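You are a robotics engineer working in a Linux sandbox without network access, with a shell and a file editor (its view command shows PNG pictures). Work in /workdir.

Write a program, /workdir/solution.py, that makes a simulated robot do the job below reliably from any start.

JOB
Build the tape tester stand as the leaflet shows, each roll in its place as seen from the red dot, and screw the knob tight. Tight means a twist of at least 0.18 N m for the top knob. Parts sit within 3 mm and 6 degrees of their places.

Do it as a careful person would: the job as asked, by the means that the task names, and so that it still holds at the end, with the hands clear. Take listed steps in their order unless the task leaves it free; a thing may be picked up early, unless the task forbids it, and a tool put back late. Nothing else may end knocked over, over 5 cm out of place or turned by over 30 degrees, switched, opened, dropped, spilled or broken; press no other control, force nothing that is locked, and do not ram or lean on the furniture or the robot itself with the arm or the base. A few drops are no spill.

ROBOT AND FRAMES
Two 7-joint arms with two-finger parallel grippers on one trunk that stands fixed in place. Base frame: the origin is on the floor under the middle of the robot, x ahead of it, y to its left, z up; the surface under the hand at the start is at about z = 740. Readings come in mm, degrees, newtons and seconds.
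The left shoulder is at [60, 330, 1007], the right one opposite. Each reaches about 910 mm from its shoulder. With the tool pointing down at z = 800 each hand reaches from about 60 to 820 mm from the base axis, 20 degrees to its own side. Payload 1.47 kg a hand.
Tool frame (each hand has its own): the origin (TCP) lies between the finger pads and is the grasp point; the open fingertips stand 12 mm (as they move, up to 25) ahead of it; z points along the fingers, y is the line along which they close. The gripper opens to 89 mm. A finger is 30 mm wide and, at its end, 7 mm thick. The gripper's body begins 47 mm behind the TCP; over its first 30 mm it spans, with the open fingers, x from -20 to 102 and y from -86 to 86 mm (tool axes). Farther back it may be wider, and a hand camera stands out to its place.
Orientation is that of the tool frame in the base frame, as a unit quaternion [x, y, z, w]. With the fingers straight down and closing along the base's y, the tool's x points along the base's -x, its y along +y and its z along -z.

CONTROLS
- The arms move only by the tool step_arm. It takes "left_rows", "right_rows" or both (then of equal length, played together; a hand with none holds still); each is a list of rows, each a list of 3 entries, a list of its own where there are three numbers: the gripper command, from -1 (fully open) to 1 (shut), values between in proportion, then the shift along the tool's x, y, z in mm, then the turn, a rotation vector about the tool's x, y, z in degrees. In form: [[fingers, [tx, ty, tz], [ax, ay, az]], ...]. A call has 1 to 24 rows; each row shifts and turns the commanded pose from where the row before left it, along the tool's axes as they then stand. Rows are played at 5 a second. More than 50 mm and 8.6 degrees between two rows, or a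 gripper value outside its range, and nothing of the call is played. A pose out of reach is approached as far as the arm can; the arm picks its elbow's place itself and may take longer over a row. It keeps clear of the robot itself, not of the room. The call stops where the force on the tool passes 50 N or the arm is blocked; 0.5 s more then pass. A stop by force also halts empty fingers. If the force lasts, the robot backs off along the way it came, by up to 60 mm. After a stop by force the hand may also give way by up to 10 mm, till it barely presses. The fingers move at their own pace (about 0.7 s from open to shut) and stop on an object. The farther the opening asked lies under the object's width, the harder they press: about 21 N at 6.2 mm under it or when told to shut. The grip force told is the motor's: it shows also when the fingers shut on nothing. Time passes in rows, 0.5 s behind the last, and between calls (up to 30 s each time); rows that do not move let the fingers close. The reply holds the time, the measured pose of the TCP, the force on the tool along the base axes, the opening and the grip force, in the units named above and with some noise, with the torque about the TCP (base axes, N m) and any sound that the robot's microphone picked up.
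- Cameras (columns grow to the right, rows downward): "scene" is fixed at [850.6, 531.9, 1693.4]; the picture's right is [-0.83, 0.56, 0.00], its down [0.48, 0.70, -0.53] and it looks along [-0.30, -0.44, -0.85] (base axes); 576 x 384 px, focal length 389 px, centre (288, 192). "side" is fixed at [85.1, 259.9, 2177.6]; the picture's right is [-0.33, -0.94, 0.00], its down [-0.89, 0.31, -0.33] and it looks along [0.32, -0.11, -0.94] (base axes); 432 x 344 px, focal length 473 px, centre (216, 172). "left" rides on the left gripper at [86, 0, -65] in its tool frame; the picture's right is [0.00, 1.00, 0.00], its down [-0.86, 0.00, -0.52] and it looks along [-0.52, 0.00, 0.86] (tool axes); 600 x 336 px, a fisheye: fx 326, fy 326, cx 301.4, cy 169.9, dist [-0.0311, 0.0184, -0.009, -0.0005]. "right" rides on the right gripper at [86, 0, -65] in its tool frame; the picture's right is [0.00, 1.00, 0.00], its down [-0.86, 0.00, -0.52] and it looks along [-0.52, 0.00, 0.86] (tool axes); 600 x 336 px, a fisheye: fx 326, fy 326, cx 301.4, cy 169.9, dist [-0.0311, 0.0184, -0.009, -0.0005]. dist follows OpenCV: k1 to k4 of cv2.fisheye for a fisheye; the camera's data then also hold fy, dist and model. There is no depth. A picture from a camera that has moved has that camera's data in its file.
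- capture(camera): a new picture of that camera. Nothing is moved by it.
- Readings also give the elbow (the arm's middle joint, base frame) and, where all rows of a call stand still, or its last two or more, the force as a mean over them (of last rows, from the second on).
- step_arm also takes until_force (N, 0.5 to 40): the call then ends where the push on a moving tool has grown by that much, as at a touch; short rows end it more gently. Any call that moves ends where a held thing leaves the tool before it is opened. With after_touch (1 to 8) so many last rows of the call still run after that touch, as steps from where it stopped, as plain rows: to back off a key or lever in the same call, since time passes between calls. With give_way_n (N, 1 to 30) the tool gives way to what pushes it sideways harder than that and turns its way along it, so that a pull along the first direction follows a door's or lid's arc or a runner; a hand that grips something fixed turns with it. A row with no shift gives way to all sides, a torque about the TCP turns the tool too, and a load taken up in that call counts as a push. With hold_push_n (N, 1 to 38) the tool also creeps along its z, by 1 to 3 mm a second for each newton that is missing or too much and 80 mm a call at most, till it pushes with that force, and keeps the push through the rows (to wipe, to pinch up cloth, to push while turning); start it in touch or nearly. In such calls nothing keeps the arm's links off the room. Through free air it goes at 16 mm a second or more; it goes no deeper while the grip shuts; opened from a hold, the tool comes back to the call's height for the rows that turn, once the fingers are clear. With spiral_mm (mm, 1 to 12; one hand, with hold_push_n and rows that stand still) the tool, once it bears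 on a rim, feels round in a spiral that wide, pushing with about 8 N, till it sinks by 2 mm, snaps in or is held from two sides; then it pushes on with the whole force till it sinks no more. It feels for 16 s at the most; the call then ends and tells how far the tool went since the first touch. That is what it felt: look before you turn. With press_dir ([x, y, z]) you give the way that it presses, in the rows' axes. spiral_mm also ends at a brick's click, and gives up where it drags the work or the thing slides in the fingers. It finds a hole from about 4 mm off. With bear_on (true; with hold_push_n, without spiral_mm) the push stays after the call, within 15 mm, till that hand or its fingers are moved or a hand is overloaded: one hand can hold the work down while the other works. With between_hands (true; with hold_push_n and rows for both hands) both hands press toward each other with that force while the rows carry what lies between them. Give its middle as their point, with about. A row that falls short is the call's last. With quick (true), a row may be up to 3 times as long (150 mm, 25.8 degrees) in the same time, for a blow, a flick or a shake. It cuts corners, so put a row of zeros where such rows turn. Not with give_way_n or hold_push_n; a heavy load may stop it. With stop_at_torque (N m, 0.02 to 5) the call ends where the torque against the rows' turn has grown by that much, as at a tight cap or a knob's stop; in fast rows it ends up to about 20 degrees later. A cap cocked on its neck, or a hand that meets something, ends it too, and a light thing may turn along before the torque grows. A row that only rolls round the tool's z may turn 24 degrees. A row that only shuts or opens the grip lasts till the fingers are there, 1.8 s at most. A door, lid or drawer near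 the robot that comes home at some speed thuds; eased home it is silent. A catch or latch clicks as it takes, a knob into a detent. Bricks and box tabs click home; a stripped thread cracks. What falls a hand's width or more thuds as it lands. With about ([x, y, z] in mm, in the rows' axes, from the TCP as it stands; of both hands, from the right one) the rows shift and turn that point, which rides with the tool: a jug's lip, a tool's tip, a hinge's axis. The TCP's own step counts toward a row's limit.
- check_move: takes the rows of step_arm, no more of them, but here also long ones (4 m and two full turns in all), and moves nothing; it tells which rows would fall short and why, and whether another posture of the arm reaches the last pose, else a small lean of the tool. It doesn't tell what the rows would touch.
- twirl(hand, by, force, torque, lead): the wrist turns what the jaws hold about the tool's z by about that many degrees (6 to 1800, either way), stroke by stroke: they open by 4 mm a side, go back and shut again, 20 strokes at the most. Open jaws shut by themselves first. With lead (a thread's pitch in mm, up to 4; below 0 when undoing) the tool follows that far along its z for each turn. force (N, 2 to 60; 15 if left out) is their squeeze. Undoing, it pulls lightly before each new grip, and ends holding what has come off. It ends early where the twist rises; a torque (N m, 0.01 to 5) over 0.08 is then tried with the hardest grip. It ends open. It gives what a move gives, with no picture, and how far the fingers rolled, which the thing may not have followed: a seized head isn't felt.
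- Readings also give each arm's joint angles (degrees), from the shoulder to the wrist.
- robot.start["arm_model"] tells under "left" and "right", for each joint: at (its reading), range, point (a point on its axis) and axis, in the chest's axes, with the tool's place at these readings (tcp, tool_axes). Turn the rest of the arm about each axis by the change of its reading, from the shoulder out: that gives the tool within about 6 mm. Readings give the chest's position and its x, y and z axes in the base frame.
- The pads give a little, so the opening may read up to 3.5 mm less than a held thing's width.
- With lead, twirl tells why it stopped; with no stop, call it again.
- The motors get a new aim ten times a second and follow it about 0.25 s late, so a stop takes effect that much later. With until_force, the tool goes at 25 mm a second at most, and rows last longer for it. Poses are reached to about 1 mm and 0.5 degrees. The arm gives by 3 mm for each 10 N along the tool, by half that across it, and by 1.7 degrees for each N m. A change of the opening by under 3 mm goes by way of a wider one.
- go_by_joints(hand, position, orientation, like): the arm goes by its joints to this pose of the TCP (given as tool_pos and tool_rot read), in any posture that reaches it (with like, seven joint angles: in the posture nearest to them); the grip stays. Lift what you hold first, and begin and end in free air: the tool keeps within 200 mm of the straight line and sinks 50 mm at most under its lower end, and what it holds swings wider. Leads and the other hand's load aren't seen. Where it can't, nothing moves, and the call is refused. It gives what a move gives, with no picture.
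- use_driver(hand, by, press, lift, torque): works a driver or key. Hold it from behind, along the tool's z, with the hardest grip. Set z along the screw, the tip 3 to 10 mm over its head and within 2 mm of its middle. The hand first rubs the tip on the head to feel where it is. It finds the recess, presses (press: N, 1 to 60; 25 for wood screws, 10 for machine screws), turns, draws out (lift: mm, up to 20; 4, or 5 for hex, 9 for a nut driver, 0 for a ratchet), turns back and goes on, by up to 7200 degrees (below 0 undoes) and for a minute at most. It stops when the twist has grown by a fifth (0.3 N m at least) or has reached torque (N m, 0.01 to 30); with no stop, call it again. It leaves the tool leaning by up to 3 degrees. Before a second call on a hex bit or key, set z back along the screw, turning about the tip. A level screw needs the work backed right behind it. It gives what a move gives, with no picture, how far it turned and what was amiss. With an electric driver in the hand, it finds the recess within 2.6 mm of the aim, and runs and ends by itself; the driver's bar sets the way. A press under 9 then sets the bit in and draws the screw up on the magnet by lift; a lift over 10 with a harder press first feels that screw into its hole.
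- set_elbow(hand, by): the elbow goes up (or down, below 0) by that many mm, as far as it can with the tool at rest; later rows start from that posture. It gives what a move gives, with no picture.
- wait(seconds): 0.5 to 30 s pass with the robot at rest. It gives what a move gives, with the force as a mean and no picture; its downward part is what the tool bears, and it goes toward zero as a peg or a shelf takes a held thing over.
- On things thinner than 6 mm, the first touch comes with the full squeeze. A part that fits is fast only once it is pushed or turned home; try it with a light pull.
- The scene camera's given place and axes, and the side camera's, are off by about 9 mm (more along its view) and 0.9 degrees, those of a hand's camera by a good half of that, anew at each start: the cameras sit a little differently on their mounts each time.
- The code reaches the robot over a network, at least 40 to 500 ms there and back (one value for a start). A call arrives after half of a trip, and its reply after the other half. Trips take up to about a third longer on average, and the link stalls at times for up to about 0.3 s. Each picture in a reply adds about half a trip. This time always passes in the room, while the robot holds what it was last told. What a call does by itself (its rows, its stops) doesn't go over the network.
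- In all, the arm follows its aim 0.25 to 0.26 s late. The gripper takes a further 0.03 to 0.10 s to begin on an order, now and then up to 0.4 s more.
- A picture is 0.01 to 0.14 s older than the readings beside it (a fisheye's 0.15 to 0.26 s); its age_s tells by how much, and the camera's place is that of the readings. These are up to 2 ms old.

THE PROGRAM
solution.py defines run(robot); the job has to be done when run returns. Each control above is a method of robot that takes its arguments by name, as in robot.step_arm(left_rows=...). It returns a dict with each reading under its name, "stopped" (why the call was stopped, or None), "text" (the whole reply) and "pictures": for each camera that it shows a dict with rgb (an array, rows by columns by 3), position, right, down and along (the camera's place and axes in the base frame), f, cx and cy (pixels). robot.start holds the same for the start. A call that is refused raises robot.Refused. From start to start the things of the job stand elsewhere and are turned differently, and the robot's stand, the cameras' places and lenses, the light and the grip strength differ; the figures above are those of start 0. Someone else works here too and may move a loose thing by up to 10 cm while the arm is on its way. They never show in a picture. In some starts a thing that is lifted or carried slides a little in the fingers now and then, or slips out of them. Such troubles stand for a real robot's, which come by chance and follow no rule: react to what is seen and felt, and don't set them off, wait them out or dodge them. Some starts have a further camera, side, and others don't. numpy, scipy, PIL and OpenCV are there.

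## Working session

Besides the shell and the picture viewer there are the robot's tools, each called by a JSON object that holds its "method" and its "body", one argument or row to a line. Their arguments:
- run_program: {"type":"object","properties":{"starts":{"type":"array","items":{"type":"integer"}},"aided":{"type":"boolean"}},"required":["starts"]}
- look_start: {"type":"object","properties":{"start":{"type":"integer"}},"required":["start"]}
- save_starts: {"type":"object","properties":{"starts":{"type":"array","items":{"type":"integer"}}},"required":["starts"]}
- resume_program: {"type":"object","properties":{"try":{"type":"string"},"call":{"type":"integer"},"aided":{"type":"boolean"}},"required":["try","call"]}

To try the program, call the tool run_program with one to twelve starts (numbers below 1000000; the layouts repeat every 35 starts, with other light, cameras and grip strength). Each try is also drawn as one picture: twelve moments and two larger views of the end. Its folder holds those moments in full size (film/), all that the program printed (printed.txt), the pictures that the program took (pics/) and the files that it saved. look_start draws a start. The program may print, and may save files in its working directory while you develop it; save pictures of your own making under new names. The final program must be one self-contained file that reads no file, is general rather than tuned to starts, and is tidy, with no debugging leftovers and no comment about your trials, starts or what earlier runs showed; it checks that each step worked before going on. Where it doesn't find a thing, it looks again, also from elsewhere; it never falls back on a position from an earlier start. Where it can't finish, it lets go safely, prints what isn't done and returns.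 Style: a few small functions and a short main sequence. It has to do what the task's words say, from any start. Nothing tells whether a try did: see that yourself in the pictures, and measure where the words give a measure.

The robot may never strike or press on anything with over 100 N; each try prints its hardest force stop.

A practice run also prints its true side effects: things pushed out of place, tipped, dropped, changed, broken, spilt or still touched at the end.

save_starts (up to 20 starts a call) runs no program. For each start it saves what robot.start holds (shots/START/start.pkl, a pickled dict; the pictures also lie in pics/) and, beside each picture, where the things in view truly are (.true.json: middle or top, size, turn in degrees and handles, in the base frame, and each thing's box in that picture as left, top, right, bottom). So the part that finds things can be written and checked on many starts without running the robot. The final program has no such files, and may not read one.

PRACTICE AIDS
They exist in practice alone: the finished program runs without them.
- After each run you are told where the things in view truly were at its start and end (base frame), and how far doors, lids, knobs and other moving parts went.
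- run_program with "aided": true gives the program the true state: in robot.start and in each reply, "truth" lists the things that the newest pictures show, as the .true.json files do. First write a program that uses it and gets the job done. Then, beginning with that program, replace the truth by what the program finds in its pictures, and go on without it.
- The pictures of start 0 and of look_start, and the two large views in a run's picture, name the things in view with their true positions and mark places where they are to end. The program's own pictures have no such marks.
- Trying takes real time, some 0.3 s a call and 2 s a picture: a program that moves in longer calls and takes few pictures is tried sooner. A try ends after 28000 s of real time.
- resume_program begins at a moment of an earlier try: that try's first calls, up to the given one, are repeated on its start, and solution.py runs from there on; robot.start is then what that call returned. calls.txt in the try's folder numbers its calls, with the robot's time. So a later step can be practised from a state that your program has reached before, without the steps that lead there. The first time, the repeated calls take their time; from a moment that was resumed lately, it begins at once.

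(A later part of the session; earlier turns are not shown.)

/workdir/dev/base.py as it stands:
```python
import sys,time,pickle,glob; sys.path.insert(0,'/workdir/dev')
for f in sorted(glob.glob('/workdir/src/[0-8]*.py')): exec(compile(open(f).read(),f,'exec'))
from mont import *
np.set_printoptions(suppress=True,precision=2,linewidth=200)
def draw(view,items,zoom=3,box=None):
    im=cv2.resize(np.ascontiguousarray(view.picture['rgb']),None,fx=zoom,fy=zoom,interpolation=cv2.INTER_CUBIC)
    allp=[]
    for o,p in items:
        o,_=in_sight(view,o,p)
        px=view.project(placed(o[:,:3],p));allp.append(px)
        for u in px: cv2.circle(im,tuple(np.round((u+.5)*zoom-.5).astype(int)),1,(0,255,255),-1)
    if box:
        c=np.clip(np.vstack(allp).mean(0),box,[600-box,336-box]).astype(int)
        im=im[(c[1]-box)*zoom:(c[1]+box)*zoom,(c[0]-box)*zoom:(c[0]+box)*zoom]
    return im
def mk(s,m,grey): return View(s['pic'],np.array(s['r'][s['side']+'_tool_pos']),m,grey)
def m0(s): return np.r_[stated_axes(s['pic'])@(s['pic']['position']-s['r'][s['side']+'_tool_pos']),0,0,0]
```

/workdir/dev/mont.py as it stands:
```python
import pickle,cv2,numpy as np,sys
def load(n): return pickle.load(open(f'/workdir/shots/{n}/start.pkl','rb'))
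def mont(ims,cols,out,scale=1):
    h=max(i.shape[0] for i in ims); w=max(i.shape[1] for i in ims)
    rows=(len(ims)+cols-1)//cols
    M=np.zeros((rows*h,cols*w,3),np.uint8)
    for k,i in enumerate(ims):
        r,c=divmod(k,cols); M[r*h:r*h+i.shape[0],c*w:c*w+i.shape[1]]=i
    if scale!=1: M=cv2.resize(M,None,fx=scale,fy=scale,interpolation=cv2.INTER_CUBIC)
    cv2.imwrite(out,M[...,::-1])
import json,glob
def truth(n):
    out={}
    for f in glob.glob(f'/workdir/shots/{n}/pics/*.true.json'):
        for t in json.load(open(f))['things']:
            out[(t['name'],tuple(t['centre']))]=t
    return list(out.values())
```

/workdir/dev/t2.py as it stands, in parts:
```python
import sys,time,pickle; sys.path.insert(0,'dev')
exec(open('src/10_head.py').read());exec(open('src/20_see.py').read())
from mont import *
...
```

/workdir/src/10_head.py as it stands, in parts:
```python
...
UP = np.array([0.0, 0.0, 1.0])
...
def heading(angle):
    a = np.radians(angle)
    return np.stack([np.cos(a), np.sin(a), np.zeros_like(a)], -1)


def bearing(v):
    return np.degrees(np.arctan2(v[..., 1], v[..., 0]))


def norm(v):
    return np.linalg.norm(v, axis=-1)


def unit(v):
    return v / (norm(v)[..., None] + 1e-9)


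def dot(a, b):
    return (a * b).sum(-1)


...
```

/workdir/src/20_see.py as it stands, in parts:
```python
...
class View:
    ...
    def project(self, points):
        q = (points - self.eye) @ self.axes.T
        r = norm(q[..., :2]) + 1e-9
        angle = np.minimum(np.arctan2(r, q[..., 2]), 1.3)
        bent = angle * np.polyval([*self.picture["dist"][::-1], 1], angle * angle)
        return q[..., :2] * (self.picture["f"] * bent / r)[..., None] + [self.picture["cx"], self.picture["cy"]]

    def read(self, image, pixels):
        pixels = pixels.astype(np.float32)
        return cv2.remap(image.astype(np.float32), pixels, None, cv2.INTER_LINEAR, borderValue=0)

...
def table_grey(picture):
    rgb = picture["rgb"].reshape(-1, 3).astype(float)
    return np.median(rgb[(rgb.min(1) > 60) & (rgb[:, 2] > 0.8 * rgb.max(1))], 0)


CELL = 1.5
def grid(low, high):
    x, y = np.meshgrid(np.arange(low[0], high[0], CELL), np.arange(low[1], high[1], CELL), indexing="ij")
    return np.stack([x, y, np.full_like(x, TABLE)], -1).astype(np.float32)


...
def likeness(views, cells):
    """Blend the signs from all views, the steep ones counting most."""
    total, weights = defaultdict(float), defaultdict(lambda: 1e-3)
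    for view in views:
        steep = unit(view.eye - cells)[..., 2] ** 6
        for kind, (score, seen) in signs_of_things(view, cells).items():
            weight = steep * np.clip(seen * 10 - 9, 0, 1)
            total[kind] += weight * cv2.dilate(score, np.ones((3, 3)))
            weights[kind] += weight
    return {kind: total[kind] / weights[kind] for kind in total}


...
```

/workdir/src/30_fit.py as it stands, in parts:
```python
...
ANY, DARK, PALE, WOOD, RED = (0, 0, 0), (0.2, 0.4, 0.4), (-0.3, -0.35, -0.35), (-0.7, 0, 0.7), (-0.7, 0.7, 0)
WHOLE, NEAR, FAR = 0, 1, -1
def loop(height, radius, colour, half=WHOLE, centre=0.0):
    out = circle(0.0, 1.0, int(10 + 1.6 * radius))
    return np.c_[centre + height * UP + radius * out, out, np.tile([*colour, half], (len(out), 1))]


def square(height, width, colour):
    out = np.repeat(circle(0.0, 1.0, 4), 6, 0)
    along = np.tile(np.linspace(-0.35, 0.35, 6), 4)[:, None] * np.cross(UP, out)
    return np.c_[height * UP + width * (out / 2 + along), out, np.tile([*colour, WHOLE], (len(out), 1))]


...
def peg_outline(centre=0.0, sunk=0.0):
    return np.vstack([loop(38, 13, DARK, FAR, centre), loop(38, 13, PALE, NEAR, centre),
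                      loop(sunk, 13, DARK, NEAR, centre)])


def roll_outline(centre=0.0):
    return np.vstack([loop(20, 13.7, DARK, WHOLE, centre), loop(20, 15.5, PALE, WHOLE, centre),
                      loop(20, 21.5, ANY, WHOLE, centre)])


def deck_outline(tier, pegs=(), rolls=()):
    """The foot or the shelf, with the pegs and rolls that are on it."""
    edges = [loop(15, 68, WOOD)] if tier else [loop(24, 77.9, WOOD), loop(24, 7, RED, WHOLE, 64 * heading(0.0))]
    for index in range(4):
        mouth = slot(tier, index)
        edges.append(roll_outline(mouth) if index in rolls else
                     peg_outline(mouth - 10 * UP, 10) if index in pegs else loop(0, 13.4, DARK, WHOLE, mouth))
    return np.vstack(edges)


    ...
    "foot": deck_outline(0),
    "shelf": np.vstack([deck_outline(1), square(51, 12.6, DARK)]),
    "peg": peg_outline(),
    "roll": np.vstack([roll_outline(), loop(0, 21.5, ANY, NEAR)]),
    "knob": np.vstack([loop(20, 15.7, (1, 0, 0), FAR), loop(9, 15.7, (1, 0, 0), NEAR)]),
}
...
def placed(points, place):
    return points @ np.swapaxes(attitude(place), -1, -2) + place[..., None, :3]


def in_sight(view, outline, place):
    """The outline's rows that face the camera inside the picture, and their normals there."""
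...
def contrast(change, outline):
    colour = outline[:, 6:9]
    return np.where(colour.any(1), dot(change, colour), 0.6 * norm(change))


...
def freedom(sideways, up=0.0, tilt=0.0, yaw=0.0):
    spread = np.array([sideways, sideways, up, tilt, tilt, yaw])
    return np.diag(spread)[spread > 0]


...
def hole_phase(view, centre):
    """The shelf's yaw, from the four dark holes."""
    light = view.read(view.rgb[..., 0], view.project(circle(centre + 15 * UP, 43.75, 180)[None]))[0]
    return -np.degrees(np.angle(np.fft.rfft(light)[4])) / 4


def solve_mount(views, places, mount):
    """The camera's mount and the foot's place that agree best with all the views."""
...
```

```bash
cd /workdir; cat > dev/t_fit.py <<'E'
exec(open('/workdir/dev/base.py').read())
M=pickle.load(open('dev/M008.pkl','rb'));ims=[];kind=sys.argv[1]
for n in (1,2,6,12):
    S=pickle.load(open(f'runs/008_start{n}/shots.pkl','rb'))
    V=[mk(s,*M[n,s['side']][:2]) for s in S]
    for c in M[n][kind][:{'peg':8,'roll':7}.get(kind,1)]:
        R=[]
        for v in V:
            u=v.project(c+10*UP)
            if norm(v.eye-c)>480 or not(25<u[0]<575 and 25<u[1]<215) or unit(v.eye-c)[2]<.7: continue
            g=np.r_[c,0,0,hole_phase(v,c) if kind=='shelf' else 0]
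            p,q=fit(v,OUTLINES[kind],g,freedom(3,0,0,3*(kind=='shelf')));p2,q2=fit(v,OUTLINES[kind],p,freedom(3,6,0,3*(kind=='shelf')))
            R.append((norm(v.eye-c),*p[:2],q,p2[2]-740,q2,p[5]));
            if norm(v.eye-c)<370 or kind=='shelf':ims.append(draw(v,[(OUTLINES[kind],p)],3 if kind!='shelf' else 2,36 if kind!='shelf' else 70))
        if len(R)>1:
            R=np.array(R);print(n,c[:2],'sd',R[:,1:3].std(0),'q',R[:,3],'z',R[:,4].round(0))
mont(ims[:32],8,'view/s.png')
E
python dev/t_fit.py peg; cp view/s.png view/a.png; python dev/t_fit.py roll; cp view/s.png view/b.png;python dev/t_fit.py shelf;  python dev/t_fit.py knob; python -c "
import cv2,numpy as np
a=[cv2.imread(f'view/{k}.png') for k in 'abs'];cv2.imwrite('view/s.png',np.vstack([x[:432] for x in a]))"
```

```text
1 [695.5 120.5] sd [0.35 0.8 ] q [0.58 0.59] z [-15.  -8.]
1 [589.  309.5] sd [0.3  0.25] q [0.68 0.53 0.52] z [  3. -18. -15.]
1 [394.  282.5] sd [0.29 0.31] q [0.59 0.55] z [-16. -15.]
2 [496.  95.] sd [1.12 1.02] q [0.57 0.59 0.51 0.56 0.52] z [-12. -12.  -8. -12.  -7.]
2 [430.  270.5] sd [0.48 0.56] q [0.75 0.55] z [-13. -13.]
2 [464.5 209. ] sd [0.51 0.77] q [0.79 0.56 0.59 0.61] z [ -9.  -6. -13. -12.]
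6 [602.5  96.5] sd [0.99 0.97] q [0.57 0.5  0.57 0.53 0.58] z [-15.  -9. -14.  -9. -11.]
6 [704.5 -29.5] sd [0.56 0.72] q [0.6  0.54 0.45 0.58 0.6 ] z [-14. -10. -12.  -8. -14.]
12 [680.5  89. ] sd [0.11 0.26] q [0.61 0.63] z [-12. -14.]
12 [433.  387.5] sd [1.44 0.05] q [0.55 0.58] z [ -8. -14.]
12 [572.5 402.5] sd [2.2  1.36] q [0.84 0.63 0.66 0.61] z [-10. -11.  -2. -11.]
12 [628. 428.] sd [0.32 0.42] q [0.64 0.68] z [-9. -9.]
1 [559.  -62.5] sd [1.71 0.76] q [0.79 0.76 0.85] z [4. 2. 3.]
1 [623.5 -53.5] sd [0.38 0.16] q [0.73 0.73] z [4. 5.]
2 [772. -16.] sd [0.07 0.22] q [1.   1.   0.95] z [1. 1. 0.]
2 [ 511. -172.] sd [0.27 0.36] q [0.88 1.   1.  ] z [ 1. -0. -0.]
2 [521.5 -70. ] sd [0.25 0.34] q [0.94 0.99 0.98 1.   1.   1.  ] z [ 1.  0. -1.  1. -0.  1.]
2 [644.5  23. ] sd [4.36 5.83] q [0.12 0.17 0.1  0.17 0.09 0.26 0.23 0.12] z [26. 20.  2.  3.  4. -0. -1. 13.]
2 [550. 179.] sd [0.4  0.17] q [0.89 0.96 1.   0.96 0.91 1.   0.99] z [-1.  1.  1.  1.  0.  1.  0.]
6 [ 757. -268.] sd [1.32 1.98] q [0.84 0.88] z [7. 4.]
6 [799. -25.] sd [0.2  0.02] q [0.89 0.99] z [-1.  1.]
6 [622. -64.] sd [4.24 6.39] q [0.12 0.14 0.15 0.14 0.12 0.13 0.29 0.15] z [-1. -2.  1.  0.  2. -7.  0. 18.]
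12 [460.  23.] sd [0.35 0.28] q [0.78 0.73 0.82 0.73 0.85] z [2. 2. 2. 1. 0.]
12 [535.  32.] sd [0.29 0.41] q [0.98 0.94 0.98] z [2. 3. 0.]
1 [697. 227.] sd [0.43 0.25] q [0.82 0.89 0.74] z [7. 2. 4.]
2 [760. 164.] sd [0.27 0.41] q [0.77 0.84 0.73 0.7  0.87] z [8. 3. 4. 3. 3.]
6 [757.   87.5] sd [0.01 0.2 ] q [0.8  0.91] z [3. 2.]
12 [700. 224.] sd [0.44 0.07] q [0.77 0.79 0.71] z [7. 2. 4.]
1 [679.   48.5] sd [0.32 0.43] q [0.68 0.82 0.69] z [1. 2. 2.]
2 [632.5 222.5] sd [0.33 1.22] q [0.48 0.71 0.85] z [4. 4. 4.]
6 [ 451. -226.] sd [0.49 1.25] q [1.   0.79 0.71 0.42] z [4. 3. 5. 5.]
```

View /workdir/view/s.png

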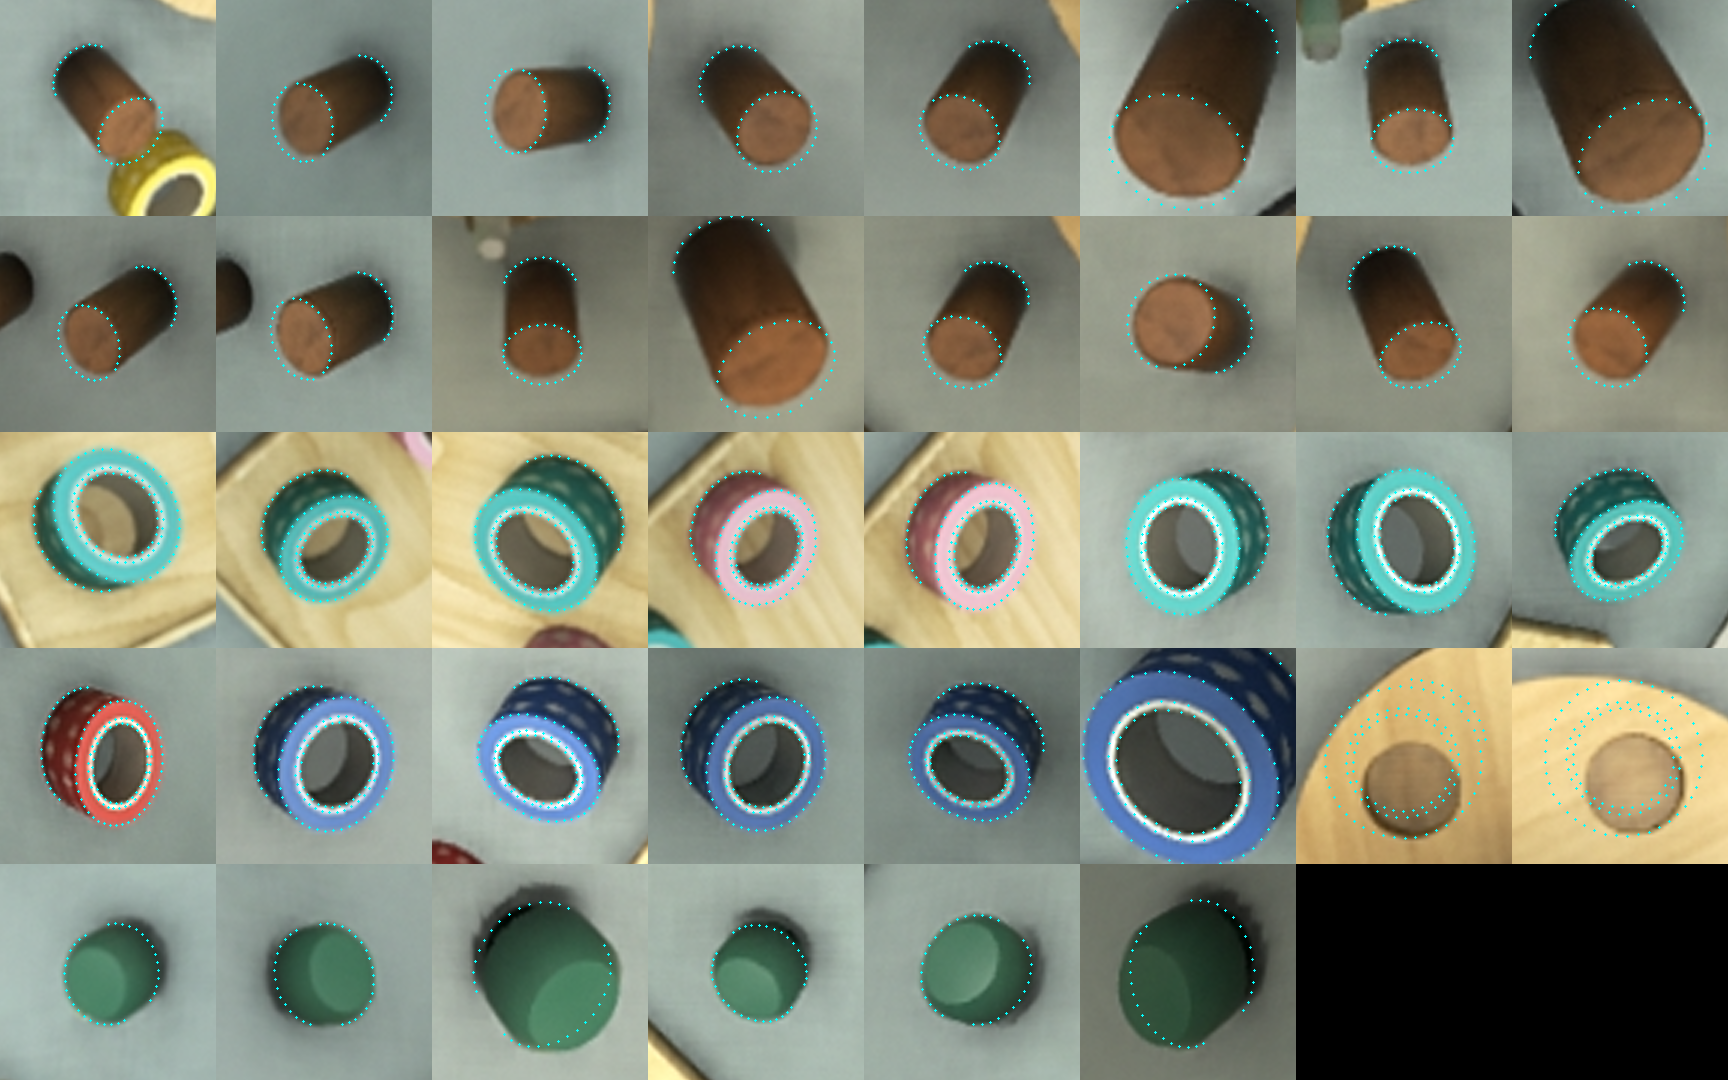

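```bash
cd /workdir; cat > dev/t_dim.py <<'E'
exec(open('/workdir/dev/base.py').read())
M=pickle.load(open('dev/M008.pkl','rb'));kind=sys.argv[1];ims=[]
GREEN=(0.7,-0.7,0)
def model(d):
    if kind=='peg': return np.vstack([loop(d[0],13,DARK,FAR)*1,loop(d[0],13,PALE,NEAR),loop(d[2],13,DARK,NEAR)]),[d[1],d[3],d[4]]
    if kind=='knob': return np.vstack([loop(d[0],13,(1,0,0),FAR),loop(d[0],13,(0,-1,0),NEAR),loop(d[2],13,GREEN,NEAR)]),[d[1],d[3],d[4]]
def mod(d):
    if kind=='shelf':
        return np.vstack([rs(loop(d[0],68,WOOD),d[1]-68),*[rs(loop(d[0],13.4,DARK,WHOLE,d[2]*heading(45.+90*i)),d[3]-13.4) for i in range(4)],square(d[4],d[5],DARK)])
    if kind=='roll':
        return np.vstack([rs(loop(d[0],13.7,DARK),d[1]-13.7),rs(loop(d[0],15.5,PALE),d[2]-15.5),rs(loop(d[0],21.5,ANY),d[3]-21.5),rs(loop(d[4],21.5,ANY,NEAR),d[3]-21.5)])
    o,r=model(d);n=len(o)//3;return rs(o,np.repeat(r,n)[:,None]-13)
def rs(o,dr): o=o.copy();o[:,:3]+=dr*o[:,3:6];return o
d=np.array({'peg':[38,12,0,12,13],'knob':[26,12.7,9,12.7,15.7],'shelf':[15,68,43.75,13.4,51,12.6],'roll':[20,13.7,15.5,21.5,0]}[kind],float)
G=[]
for n in (1,2,6,12):
    S=pickle.load(open(f'runs/008_start{n}/shots.pkl','rb'))
    V=[mk(s,*M[n,s['side']][:2]) for s in S]
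    for c in M[n][kind][:{'peg':8,'roll':7}.get(kind,1)]:
        tt=[t for t in truth(n) if kind in t['name'] and np.hypot(*(t['centre']-c)[:2])<10]
        if kind!='knob' and not tt: continue
        c=c.copy();c[2]=tt[0]['foot_top_z'][0] if tt else 740
        vs=[v for v in V if norm(v.eye-c)<(480 if kind=='shelf' else 420) and 25<v.project(c+10*UP)[0]<575 and 25<v.project(c+10*UP)[1]<215 and unit(v.eye-c)[2]>.6]
        if len(vs)>1: G.append([np.r_[c,0,0,hole_phase(vs[0],c) if kind=='shelf' else 0],vs])
for g in G:
    P=[fit(v,mod(d),g[0],freedom(3,0,0,3*(kind=='shelf')))[0] for v in g[1]];g[0]=np.median(P,0)
def obs(view,outline,place,reach):
    o,normals=in_sight(view,np.c_[outline,np.arange(len(outline))],place)
    pixels = view.project(placed(o[:, :3], place))
    steps = np.arange(-reach - 2, reach + 2.01, 0.25)
    rgb = view.read(view.rgb, pixels + steps[:, None, None] * normals)
    slope = contrast(4 * gaussian_filter1d(rgb, 2.5, axis=0, order=1), o)[7:-7]
    best, each = slope[1:-1].argmax(0) + 1, np.arange(len(pixels))
    before, peak, after = (slope[best + k, each] for k in (-1, 0, 1))
    found = (peak >= np.maximum(before, after)) & (peak > 0.012 + 0.02 * rgb.mean((0, 2)))
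    shift = steps[7 + best] + 0.125 * (before - after) / np.minimum(before - 2 * peak + after, -1e-9)
    return o[found,10].astype(int),normals[found],(pixels + shift[:, None] * normals)[found]
for reach in (3,2,1.5):
    O=[[obs(v,mod(d),g[0],reach) for v in g[1]] for g in G]
    def res(x):
        o=mod(x[:len(d)]);r=[]
        for g,oo,u in zip(G,O,x[len(d):].reshape(-1,3)):
            P=placed(o[:,:3],g[0]+[u[0],u[1],0,0,0,u[2]])
            for v,(i,nn,e) in zip(g[1],oo): r.append(dot(v.project(P[i])-e,nn))
            r.append(u*.1)
        return np.concatenate(r)
    s=least_squares(res,np.r_[d,np.zeros(3*len(G))],loss='cauchy',f_scale=.4);d=s.x[:len(d)]
    for g,u in zip(G,s.x[len(d):].reshape(-1,3)): g[0]=g[0]+[u[0],u[1],0,0,0,u[2]]
    print(kind,d,np.median(abs(s.fun)),len(G))
for g in G:
    for v in g[1]:
        if norm(v.eye-g[0][:3])<330 or kind=='knob': ims.append(draw(v,[(mod(d),g[0])],3,36))
if ims: mont(ims[:16],8,f'view/{kind}.png')
E
for k in peg knob shelf roll; do python dev/t_dim.py $k; done; python -c "
import cv2,numpy as np
a=[cv2.imread(f'view/{k}.png') for k in ('peg','knob')];cv2.imwrite('view/s.png',np.vstack([x[:432] for x in a]))"
```

```text
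peg [37.19 12.56  2.15 11.07 12.61] 0.19134431752262804 12
peg [37.14 12.63  2.23 11.08 12.67] 0.1846943762531374 12
peg [37.13 12.63  2.26 11.08 12.69] 0.18961158616121776 12
knob [25.36 13.45  8.01 11.55 14.67] 0.24183269682608544 3
knob [25.2  13.61  8.07 11.29 14.59] 0.26207678986948435 3
knob [25.2  13.67  8.19 11.4  14.67] 0.2750343248091301 3
shelf [14.61 69.24 43.84 13.47 50.82 12.76] 0.24764295134623268 4
shelf [14.59 69.25 43.84 13.47 50.81 12.75] 0.24894198649561777 4
shelf [14.59 69.25 43.84 13.47 50.82 12.75] 0.24890580550615884 4
roll [20.47 13.77 16.33 21.58  0.6 ] 0.1857760702877645 12
roll [20.46 13.78 16.36 21.61  0.6 ] 0.18184649895539456 12
roll [20.47 13.8  16.37 21.62  0.61] 0.18391821126335595 12
```

View /workdir/view/s.png

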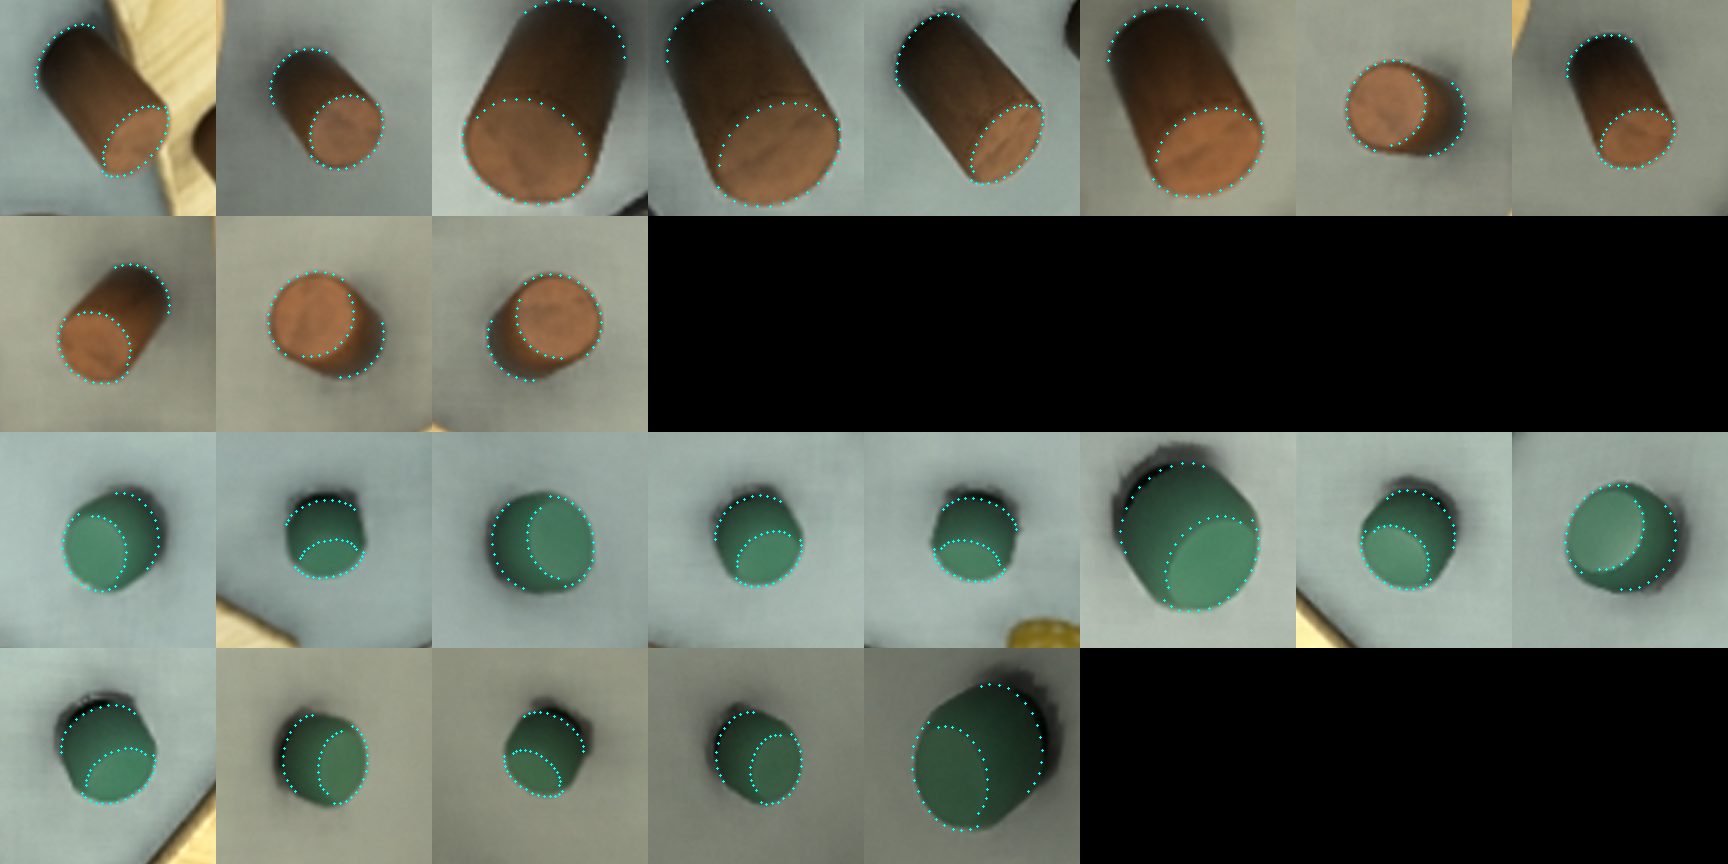

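```bash
cd /workdir; cat > dev/t3.py <<'E'
exec(open('/workdir/dev/base.py').read())
S=pickle.load(open(f'runs/007_start0/shots.pkl','rb'));S5=pickle.load(open(f'runs/005_start0/shots.pkl','rb'))
grey=table_grey(S5[0]['pic']);m=m0(S5[0])
C=[mk(s,m,grey) for s in S5[:7]]
P=[fit(v,OUTLINES['foot'],np.array([523,44,740,0,0,-178.]),freedom(3,3,1,3))[0] for v in C]
m,p,r=solve_mount(C,P,m);print(m,p,r);np.save('dev/m0left.npy',np.r_[m,grey])
ims=[]
for s in [S[30]]+S5[8:11]:
    v=mk(s,m,grey);c=np.array([699,175,740.])
    o=np.vstack([loop(15,69,WOOD),OUTLINES['shelf'][118:]])
    p,q=fit(v,o,np.r_[c,0,0,hole_phase(v,c)],freedom(2,0,0,3));print(p,q)
    ims.append(draw(v,[(o,p)],3,140))
mont(ims,2,'view/s.png')
E
python dev/t3.py
```

```text
[   1.26  -40.29 -101.89    0.32    0.41   -0.17] [ 523.29   43.74  740.      0.      0.   -178.37] 0.13780080957949348
[699.26 174.68 740.     0.     0.     0.08] 0.9664179104477612
[698.82 175.2  740.     0.     0.     0.06] 0.9776119402985075
[698.78 174.96 740.     0.     0.     0.07] 0.9738805970149254
[698.97 174.85 740.     0.     0.     0.03] 0.9552238805970149
```

View /workdir/view/s.png

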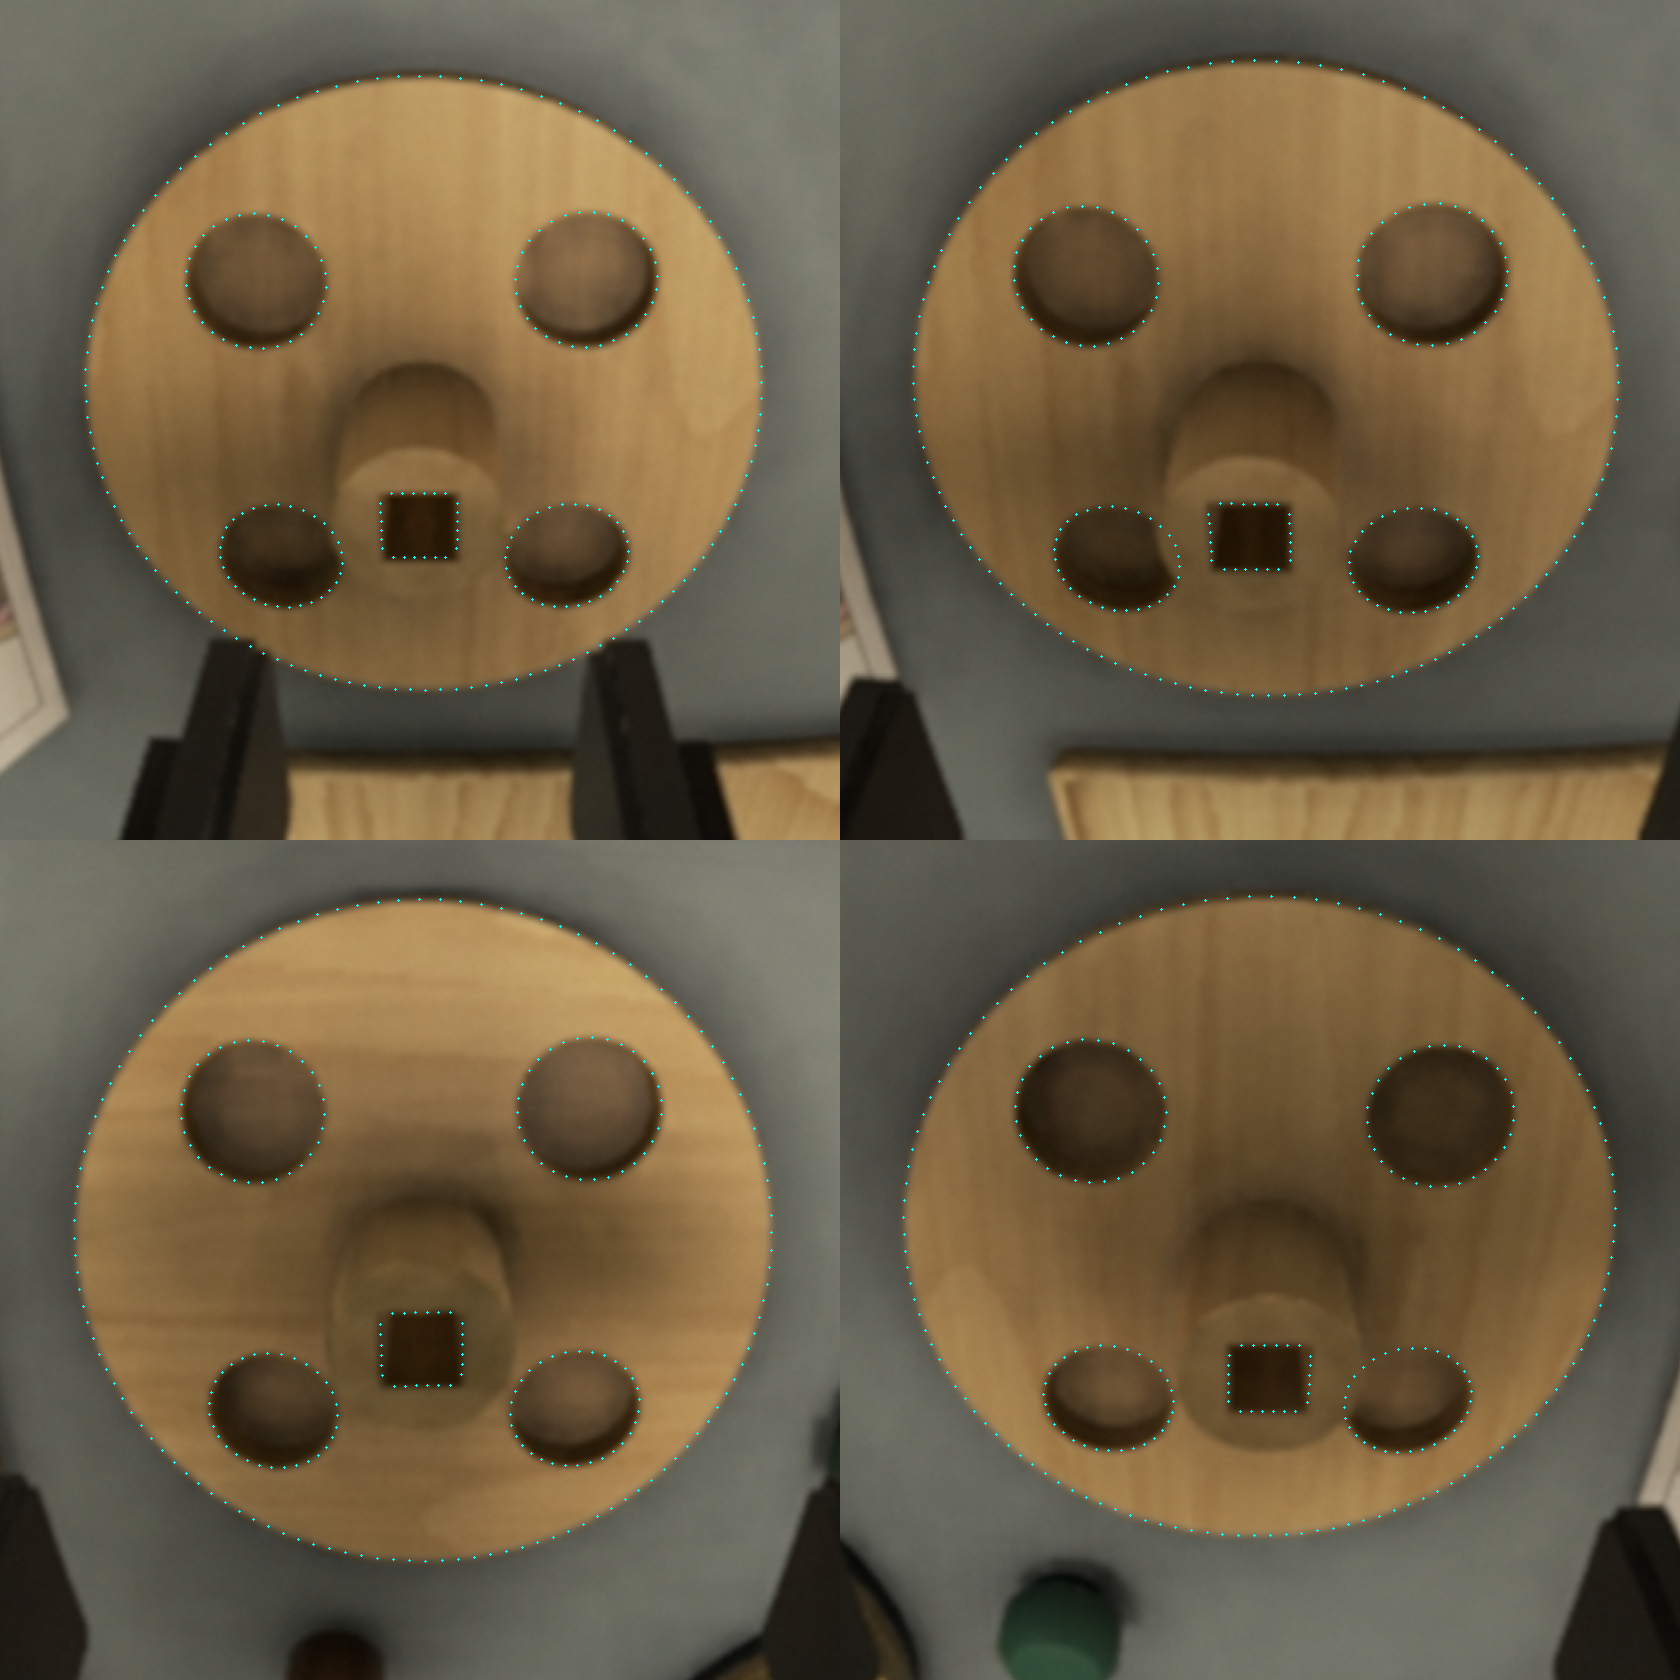

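```bash
cd /workdir; python - <<'E'
s=open('src/30_fit.py').read()
s=s.replace('''    return np.vstack([loop(38, 13, DARK, FAR, centre), loop(38, 13, PALE, NEAR, centre),
                      loop(sunk, 13, DARK, NEAR, centre)])''','''    return np.vstack([loop(36.7, 12.9, DARK, FAR, centre), loop(38, 11.6, PALE, NEAR, centre),
                      loop(max(sunk, 1.5), 12.9, DARK, NEAR, centre)])''')
s=s.replace("loop(20, 13.7, DARK, WHOLE, centre), loop(20, 15.5, PALE, WHOLE, centre)","loop(20.2, 13.8, DARK, WHOLE, centre), loop(20.2, 16.2, PALE, WHOLE, centre)").replace("loop(20, 21.5, ANY, WHOLE","loop(20.2, 21.55, ANY, WHOLE")
s=s.replace("loop(15, 68, WOOD)","loop(15, 69.1, WOOD)").replace("square(51, 12.6","square(51, 12.7")
s=s.replace('''np.vstack([loop(20, 15.7, (1, 0, 0), FAR), loop(9, 15.7, (1, 0, 0), NEAR)])''','''np.vstack([loop(25.2, 13.6, (1, 0, 0), FAR), loop(26, 12, PALE, NEAR), loop(9, 15.3, (1, 0, 0), NEAR)])''')
open('src/30_fit.py','w').write(s)
s=open('src/20_see.py').read()
s=s.replace('''        "edge":''','''        "tray": (view.read(view.wood, low), small),
        "edge":''')
s=s.replace("total[kind] += weight * cv2.dilate(score, np.ones((3, 3)))","total[kind] += weight * score")
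s+='''

def find_trays(cells, wood):
    """The four corners of each tray."""
    solid = cv2.morphologyEx((wood > 0.5).astype(np.uint8), cv2.MORPH_OPEN, np.ones((11, 11)))
    patches = [p for p in cv2.findContours(solid, cv2.RETR_EXTERNAL, cv2.CHAIN_APPROX_SIMPLE)[0]
               if cv2.contourArea(p) * CELL ** 2 > 9000]
    return [cells[0, 0, :2] + CELL * cv2.boxPoints(cv2.minAreaRect(p))[:, ::-1] for p in patches]
'''
open('src/20_see.py','w').write(s)
E
cat > dev/t3.py <<'E'
exec(open('/workdir/dev/base.py').read())
M=pickle.load(open('dev/M008.pkl','rb'));ims=[]
def rect(w,h,z):
    R=[]
    for k in range(4):
        o=heading(90.*k);a=np.cross(UP,o);d,l=((w,h) if k%2==0 else (h,w))
        t=np.linspace(-.42,.42,30)[:,None]
        R.append(np.c_[o*d/2+a*l*t+z*UP,np.tile([*o,*WOOD,FAR],(30,1))])
    return np.vstack(R)
for n in (1,2,6,12):
    S=pickle.load(open(f'runs/008_start{n}/shots.pkl','rb'))
    V=[mk(s,*M[n,s['side']][:2]) for s in S]
    cells=grid([280,-640],[990,640]);L=likeness(V[:4],cells)
    free=(norm(cells-M[n]['foot'][0])>88)&(norm(cells-M[n]['shelf'][0])>78)&(cells[...,0]<800)
    T=find_trays(cells,L['tray']*free);ims.append(np.repeat((L['tray']*free*255).astype(np.uint8)[::-1,::-1,None],3,2))
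    for t in T:
        e=t[1]-t[0];f=t[2]-t[1];p=np.r_[t.mean(0),740,0,0,bearing(e)];x=np.array([*p[[0,1,5]],norm(e),norm(f),10.]);x0=x.copy()
        for reach in (6,4,3,2):
            O=[]
            for v in V:
                o=rect(*x[3:]);pl=np.array([x[0],x[1],740,0,0,x[2]])
                oo,nr=in_sight(v,np.c_[o,np.arange(120)],pl)
                if len(oo)<5: continue
                px=v.project(placed(oo[:,:3],pl));st=np.arange(-reach,reach+.01,.25)
                sl=contrast(gaussian_filter1d(v.read(v.rgb,px+st[:,None,None]*nr),2.5,axis=0,order=1),oo);b=sl.argmax(0);ok=(sl.max(0)>.01)&(b>0)&(b<len(st)-1)
                O.append((v,oo[ok,10].astype(int),nr[ok],(px+st[b][:,None]*nr)[ok]))
            x=least_squares(lambda x:np.concatenate([dot(v.project(placed(rect(*x[3:])[i,:3],np.array([x[0],x[1],740,0,0,x[2]])))-e,nn) for v,i,nn,e in O]),x,loss='cauchy',f_scale=.5).x
        print(n,x0,x)
mont(ims,2,'view/s.png',.7)
E
python dev/t3.py
```

```text
1 [ 633.25 -135.25   90.    235.5   232.5    10.  ] [ 634.11 -135.83   90.09  235.24  235.34   10.71]
1 [633.28 395.3  179.59 251.37 137.32  10.  ] [633.14 437.79 180.02 249.53  48.26  10.05]
2 [683.5  361.25 180.   231.   136.5   10.  ] [685.7  429.99 180.34 235.79  -3.22  11.16]
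2 [ 682.75 -184.     90.    237.    232.5    10.  ] [ 683.63 -184.04   89.92  235.18  235.01   10.36]
6 [ 682.28 -261.52  176.19  236.77  238.87   10.  ] [ 682.56 -261.98  175.86  235.5   235.39   10.64]
6 [678.25 245.   180.   241.5  138.    10.  ] [683.75 245.04 180.01 250.08 135.55  10.07]Traceback (most recent call last):
  File "/workdir/dev/t3.py", line 27, in <module>
    x=least_squares(lambda x:np.concatenate([dot(v.project(placed(rect(*x[3:])[i,:3],np.array([x[0],x[1],740,0,0,x[2]])))-e,nn) for v,i,nn,e in O]),x,loss='cauchy',f_scale=.5).x
      ~~~~~~~~~~~~~^^^^^^^^^^^^^^^^^^^^^^^^^^^^^^^^^^^^^^^^^^^^^^^^^^^^^^^^^^^^^^^^^^^^^^^^^^^^^^^^^^^^^^^^^^^^^^^^^^^^^^^^^^^^^^^^^^^^^^^^^^^^^^^^^^^^^^^^^^^^^^^^^^^^^^^^^^^^
    return func(*args, **kwargs)
    vector_fun = VectorFunction(
        fun_wrapped,
    ...<6 lines>...
        workers=workers
    )
    self._update_fun()
    ~~~~~~~~~~~~~~~~^^
    self.f = self.fun_wrapped(xp_copy(self.x))
             ~~~~~~~~~~~~~~~~^^^^^^^^^^^^^^^^^
    return np.atleast_1d(self.fun(x))
                         ~~~~~~~~^^^
    return self.f(x, *self.args, **self.kwargs)
           ~~~~~~^^^^^^^^^^^^^^^^^^^^^^^^^^^^^^
  File "/workdir/dev/t3.py", line 27, in <lambda>
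    x=least_squares(lambda x:np.concatenate([dot(v.project(placed(rect(*x[3:])[i,:3],np.array([x[0],x[1],740,0,0,x[2]])))-e,nn) for v,i,nn,e in O]),x,loss='cauchy',f_scale=.5).x
                             ~~~~~~~~~~~~~~^^^^^^^^^^^^^^^^^^^^^^^^^^^^^^^^^^^^^^^^^^^^^^^^^^^^^^^^^^^^^^^^^^^^^^^^^^^^^^^^^^^^^^^^^^^^^^^^^^^^^^^^
ValueError: need at least one array to concatenate
```

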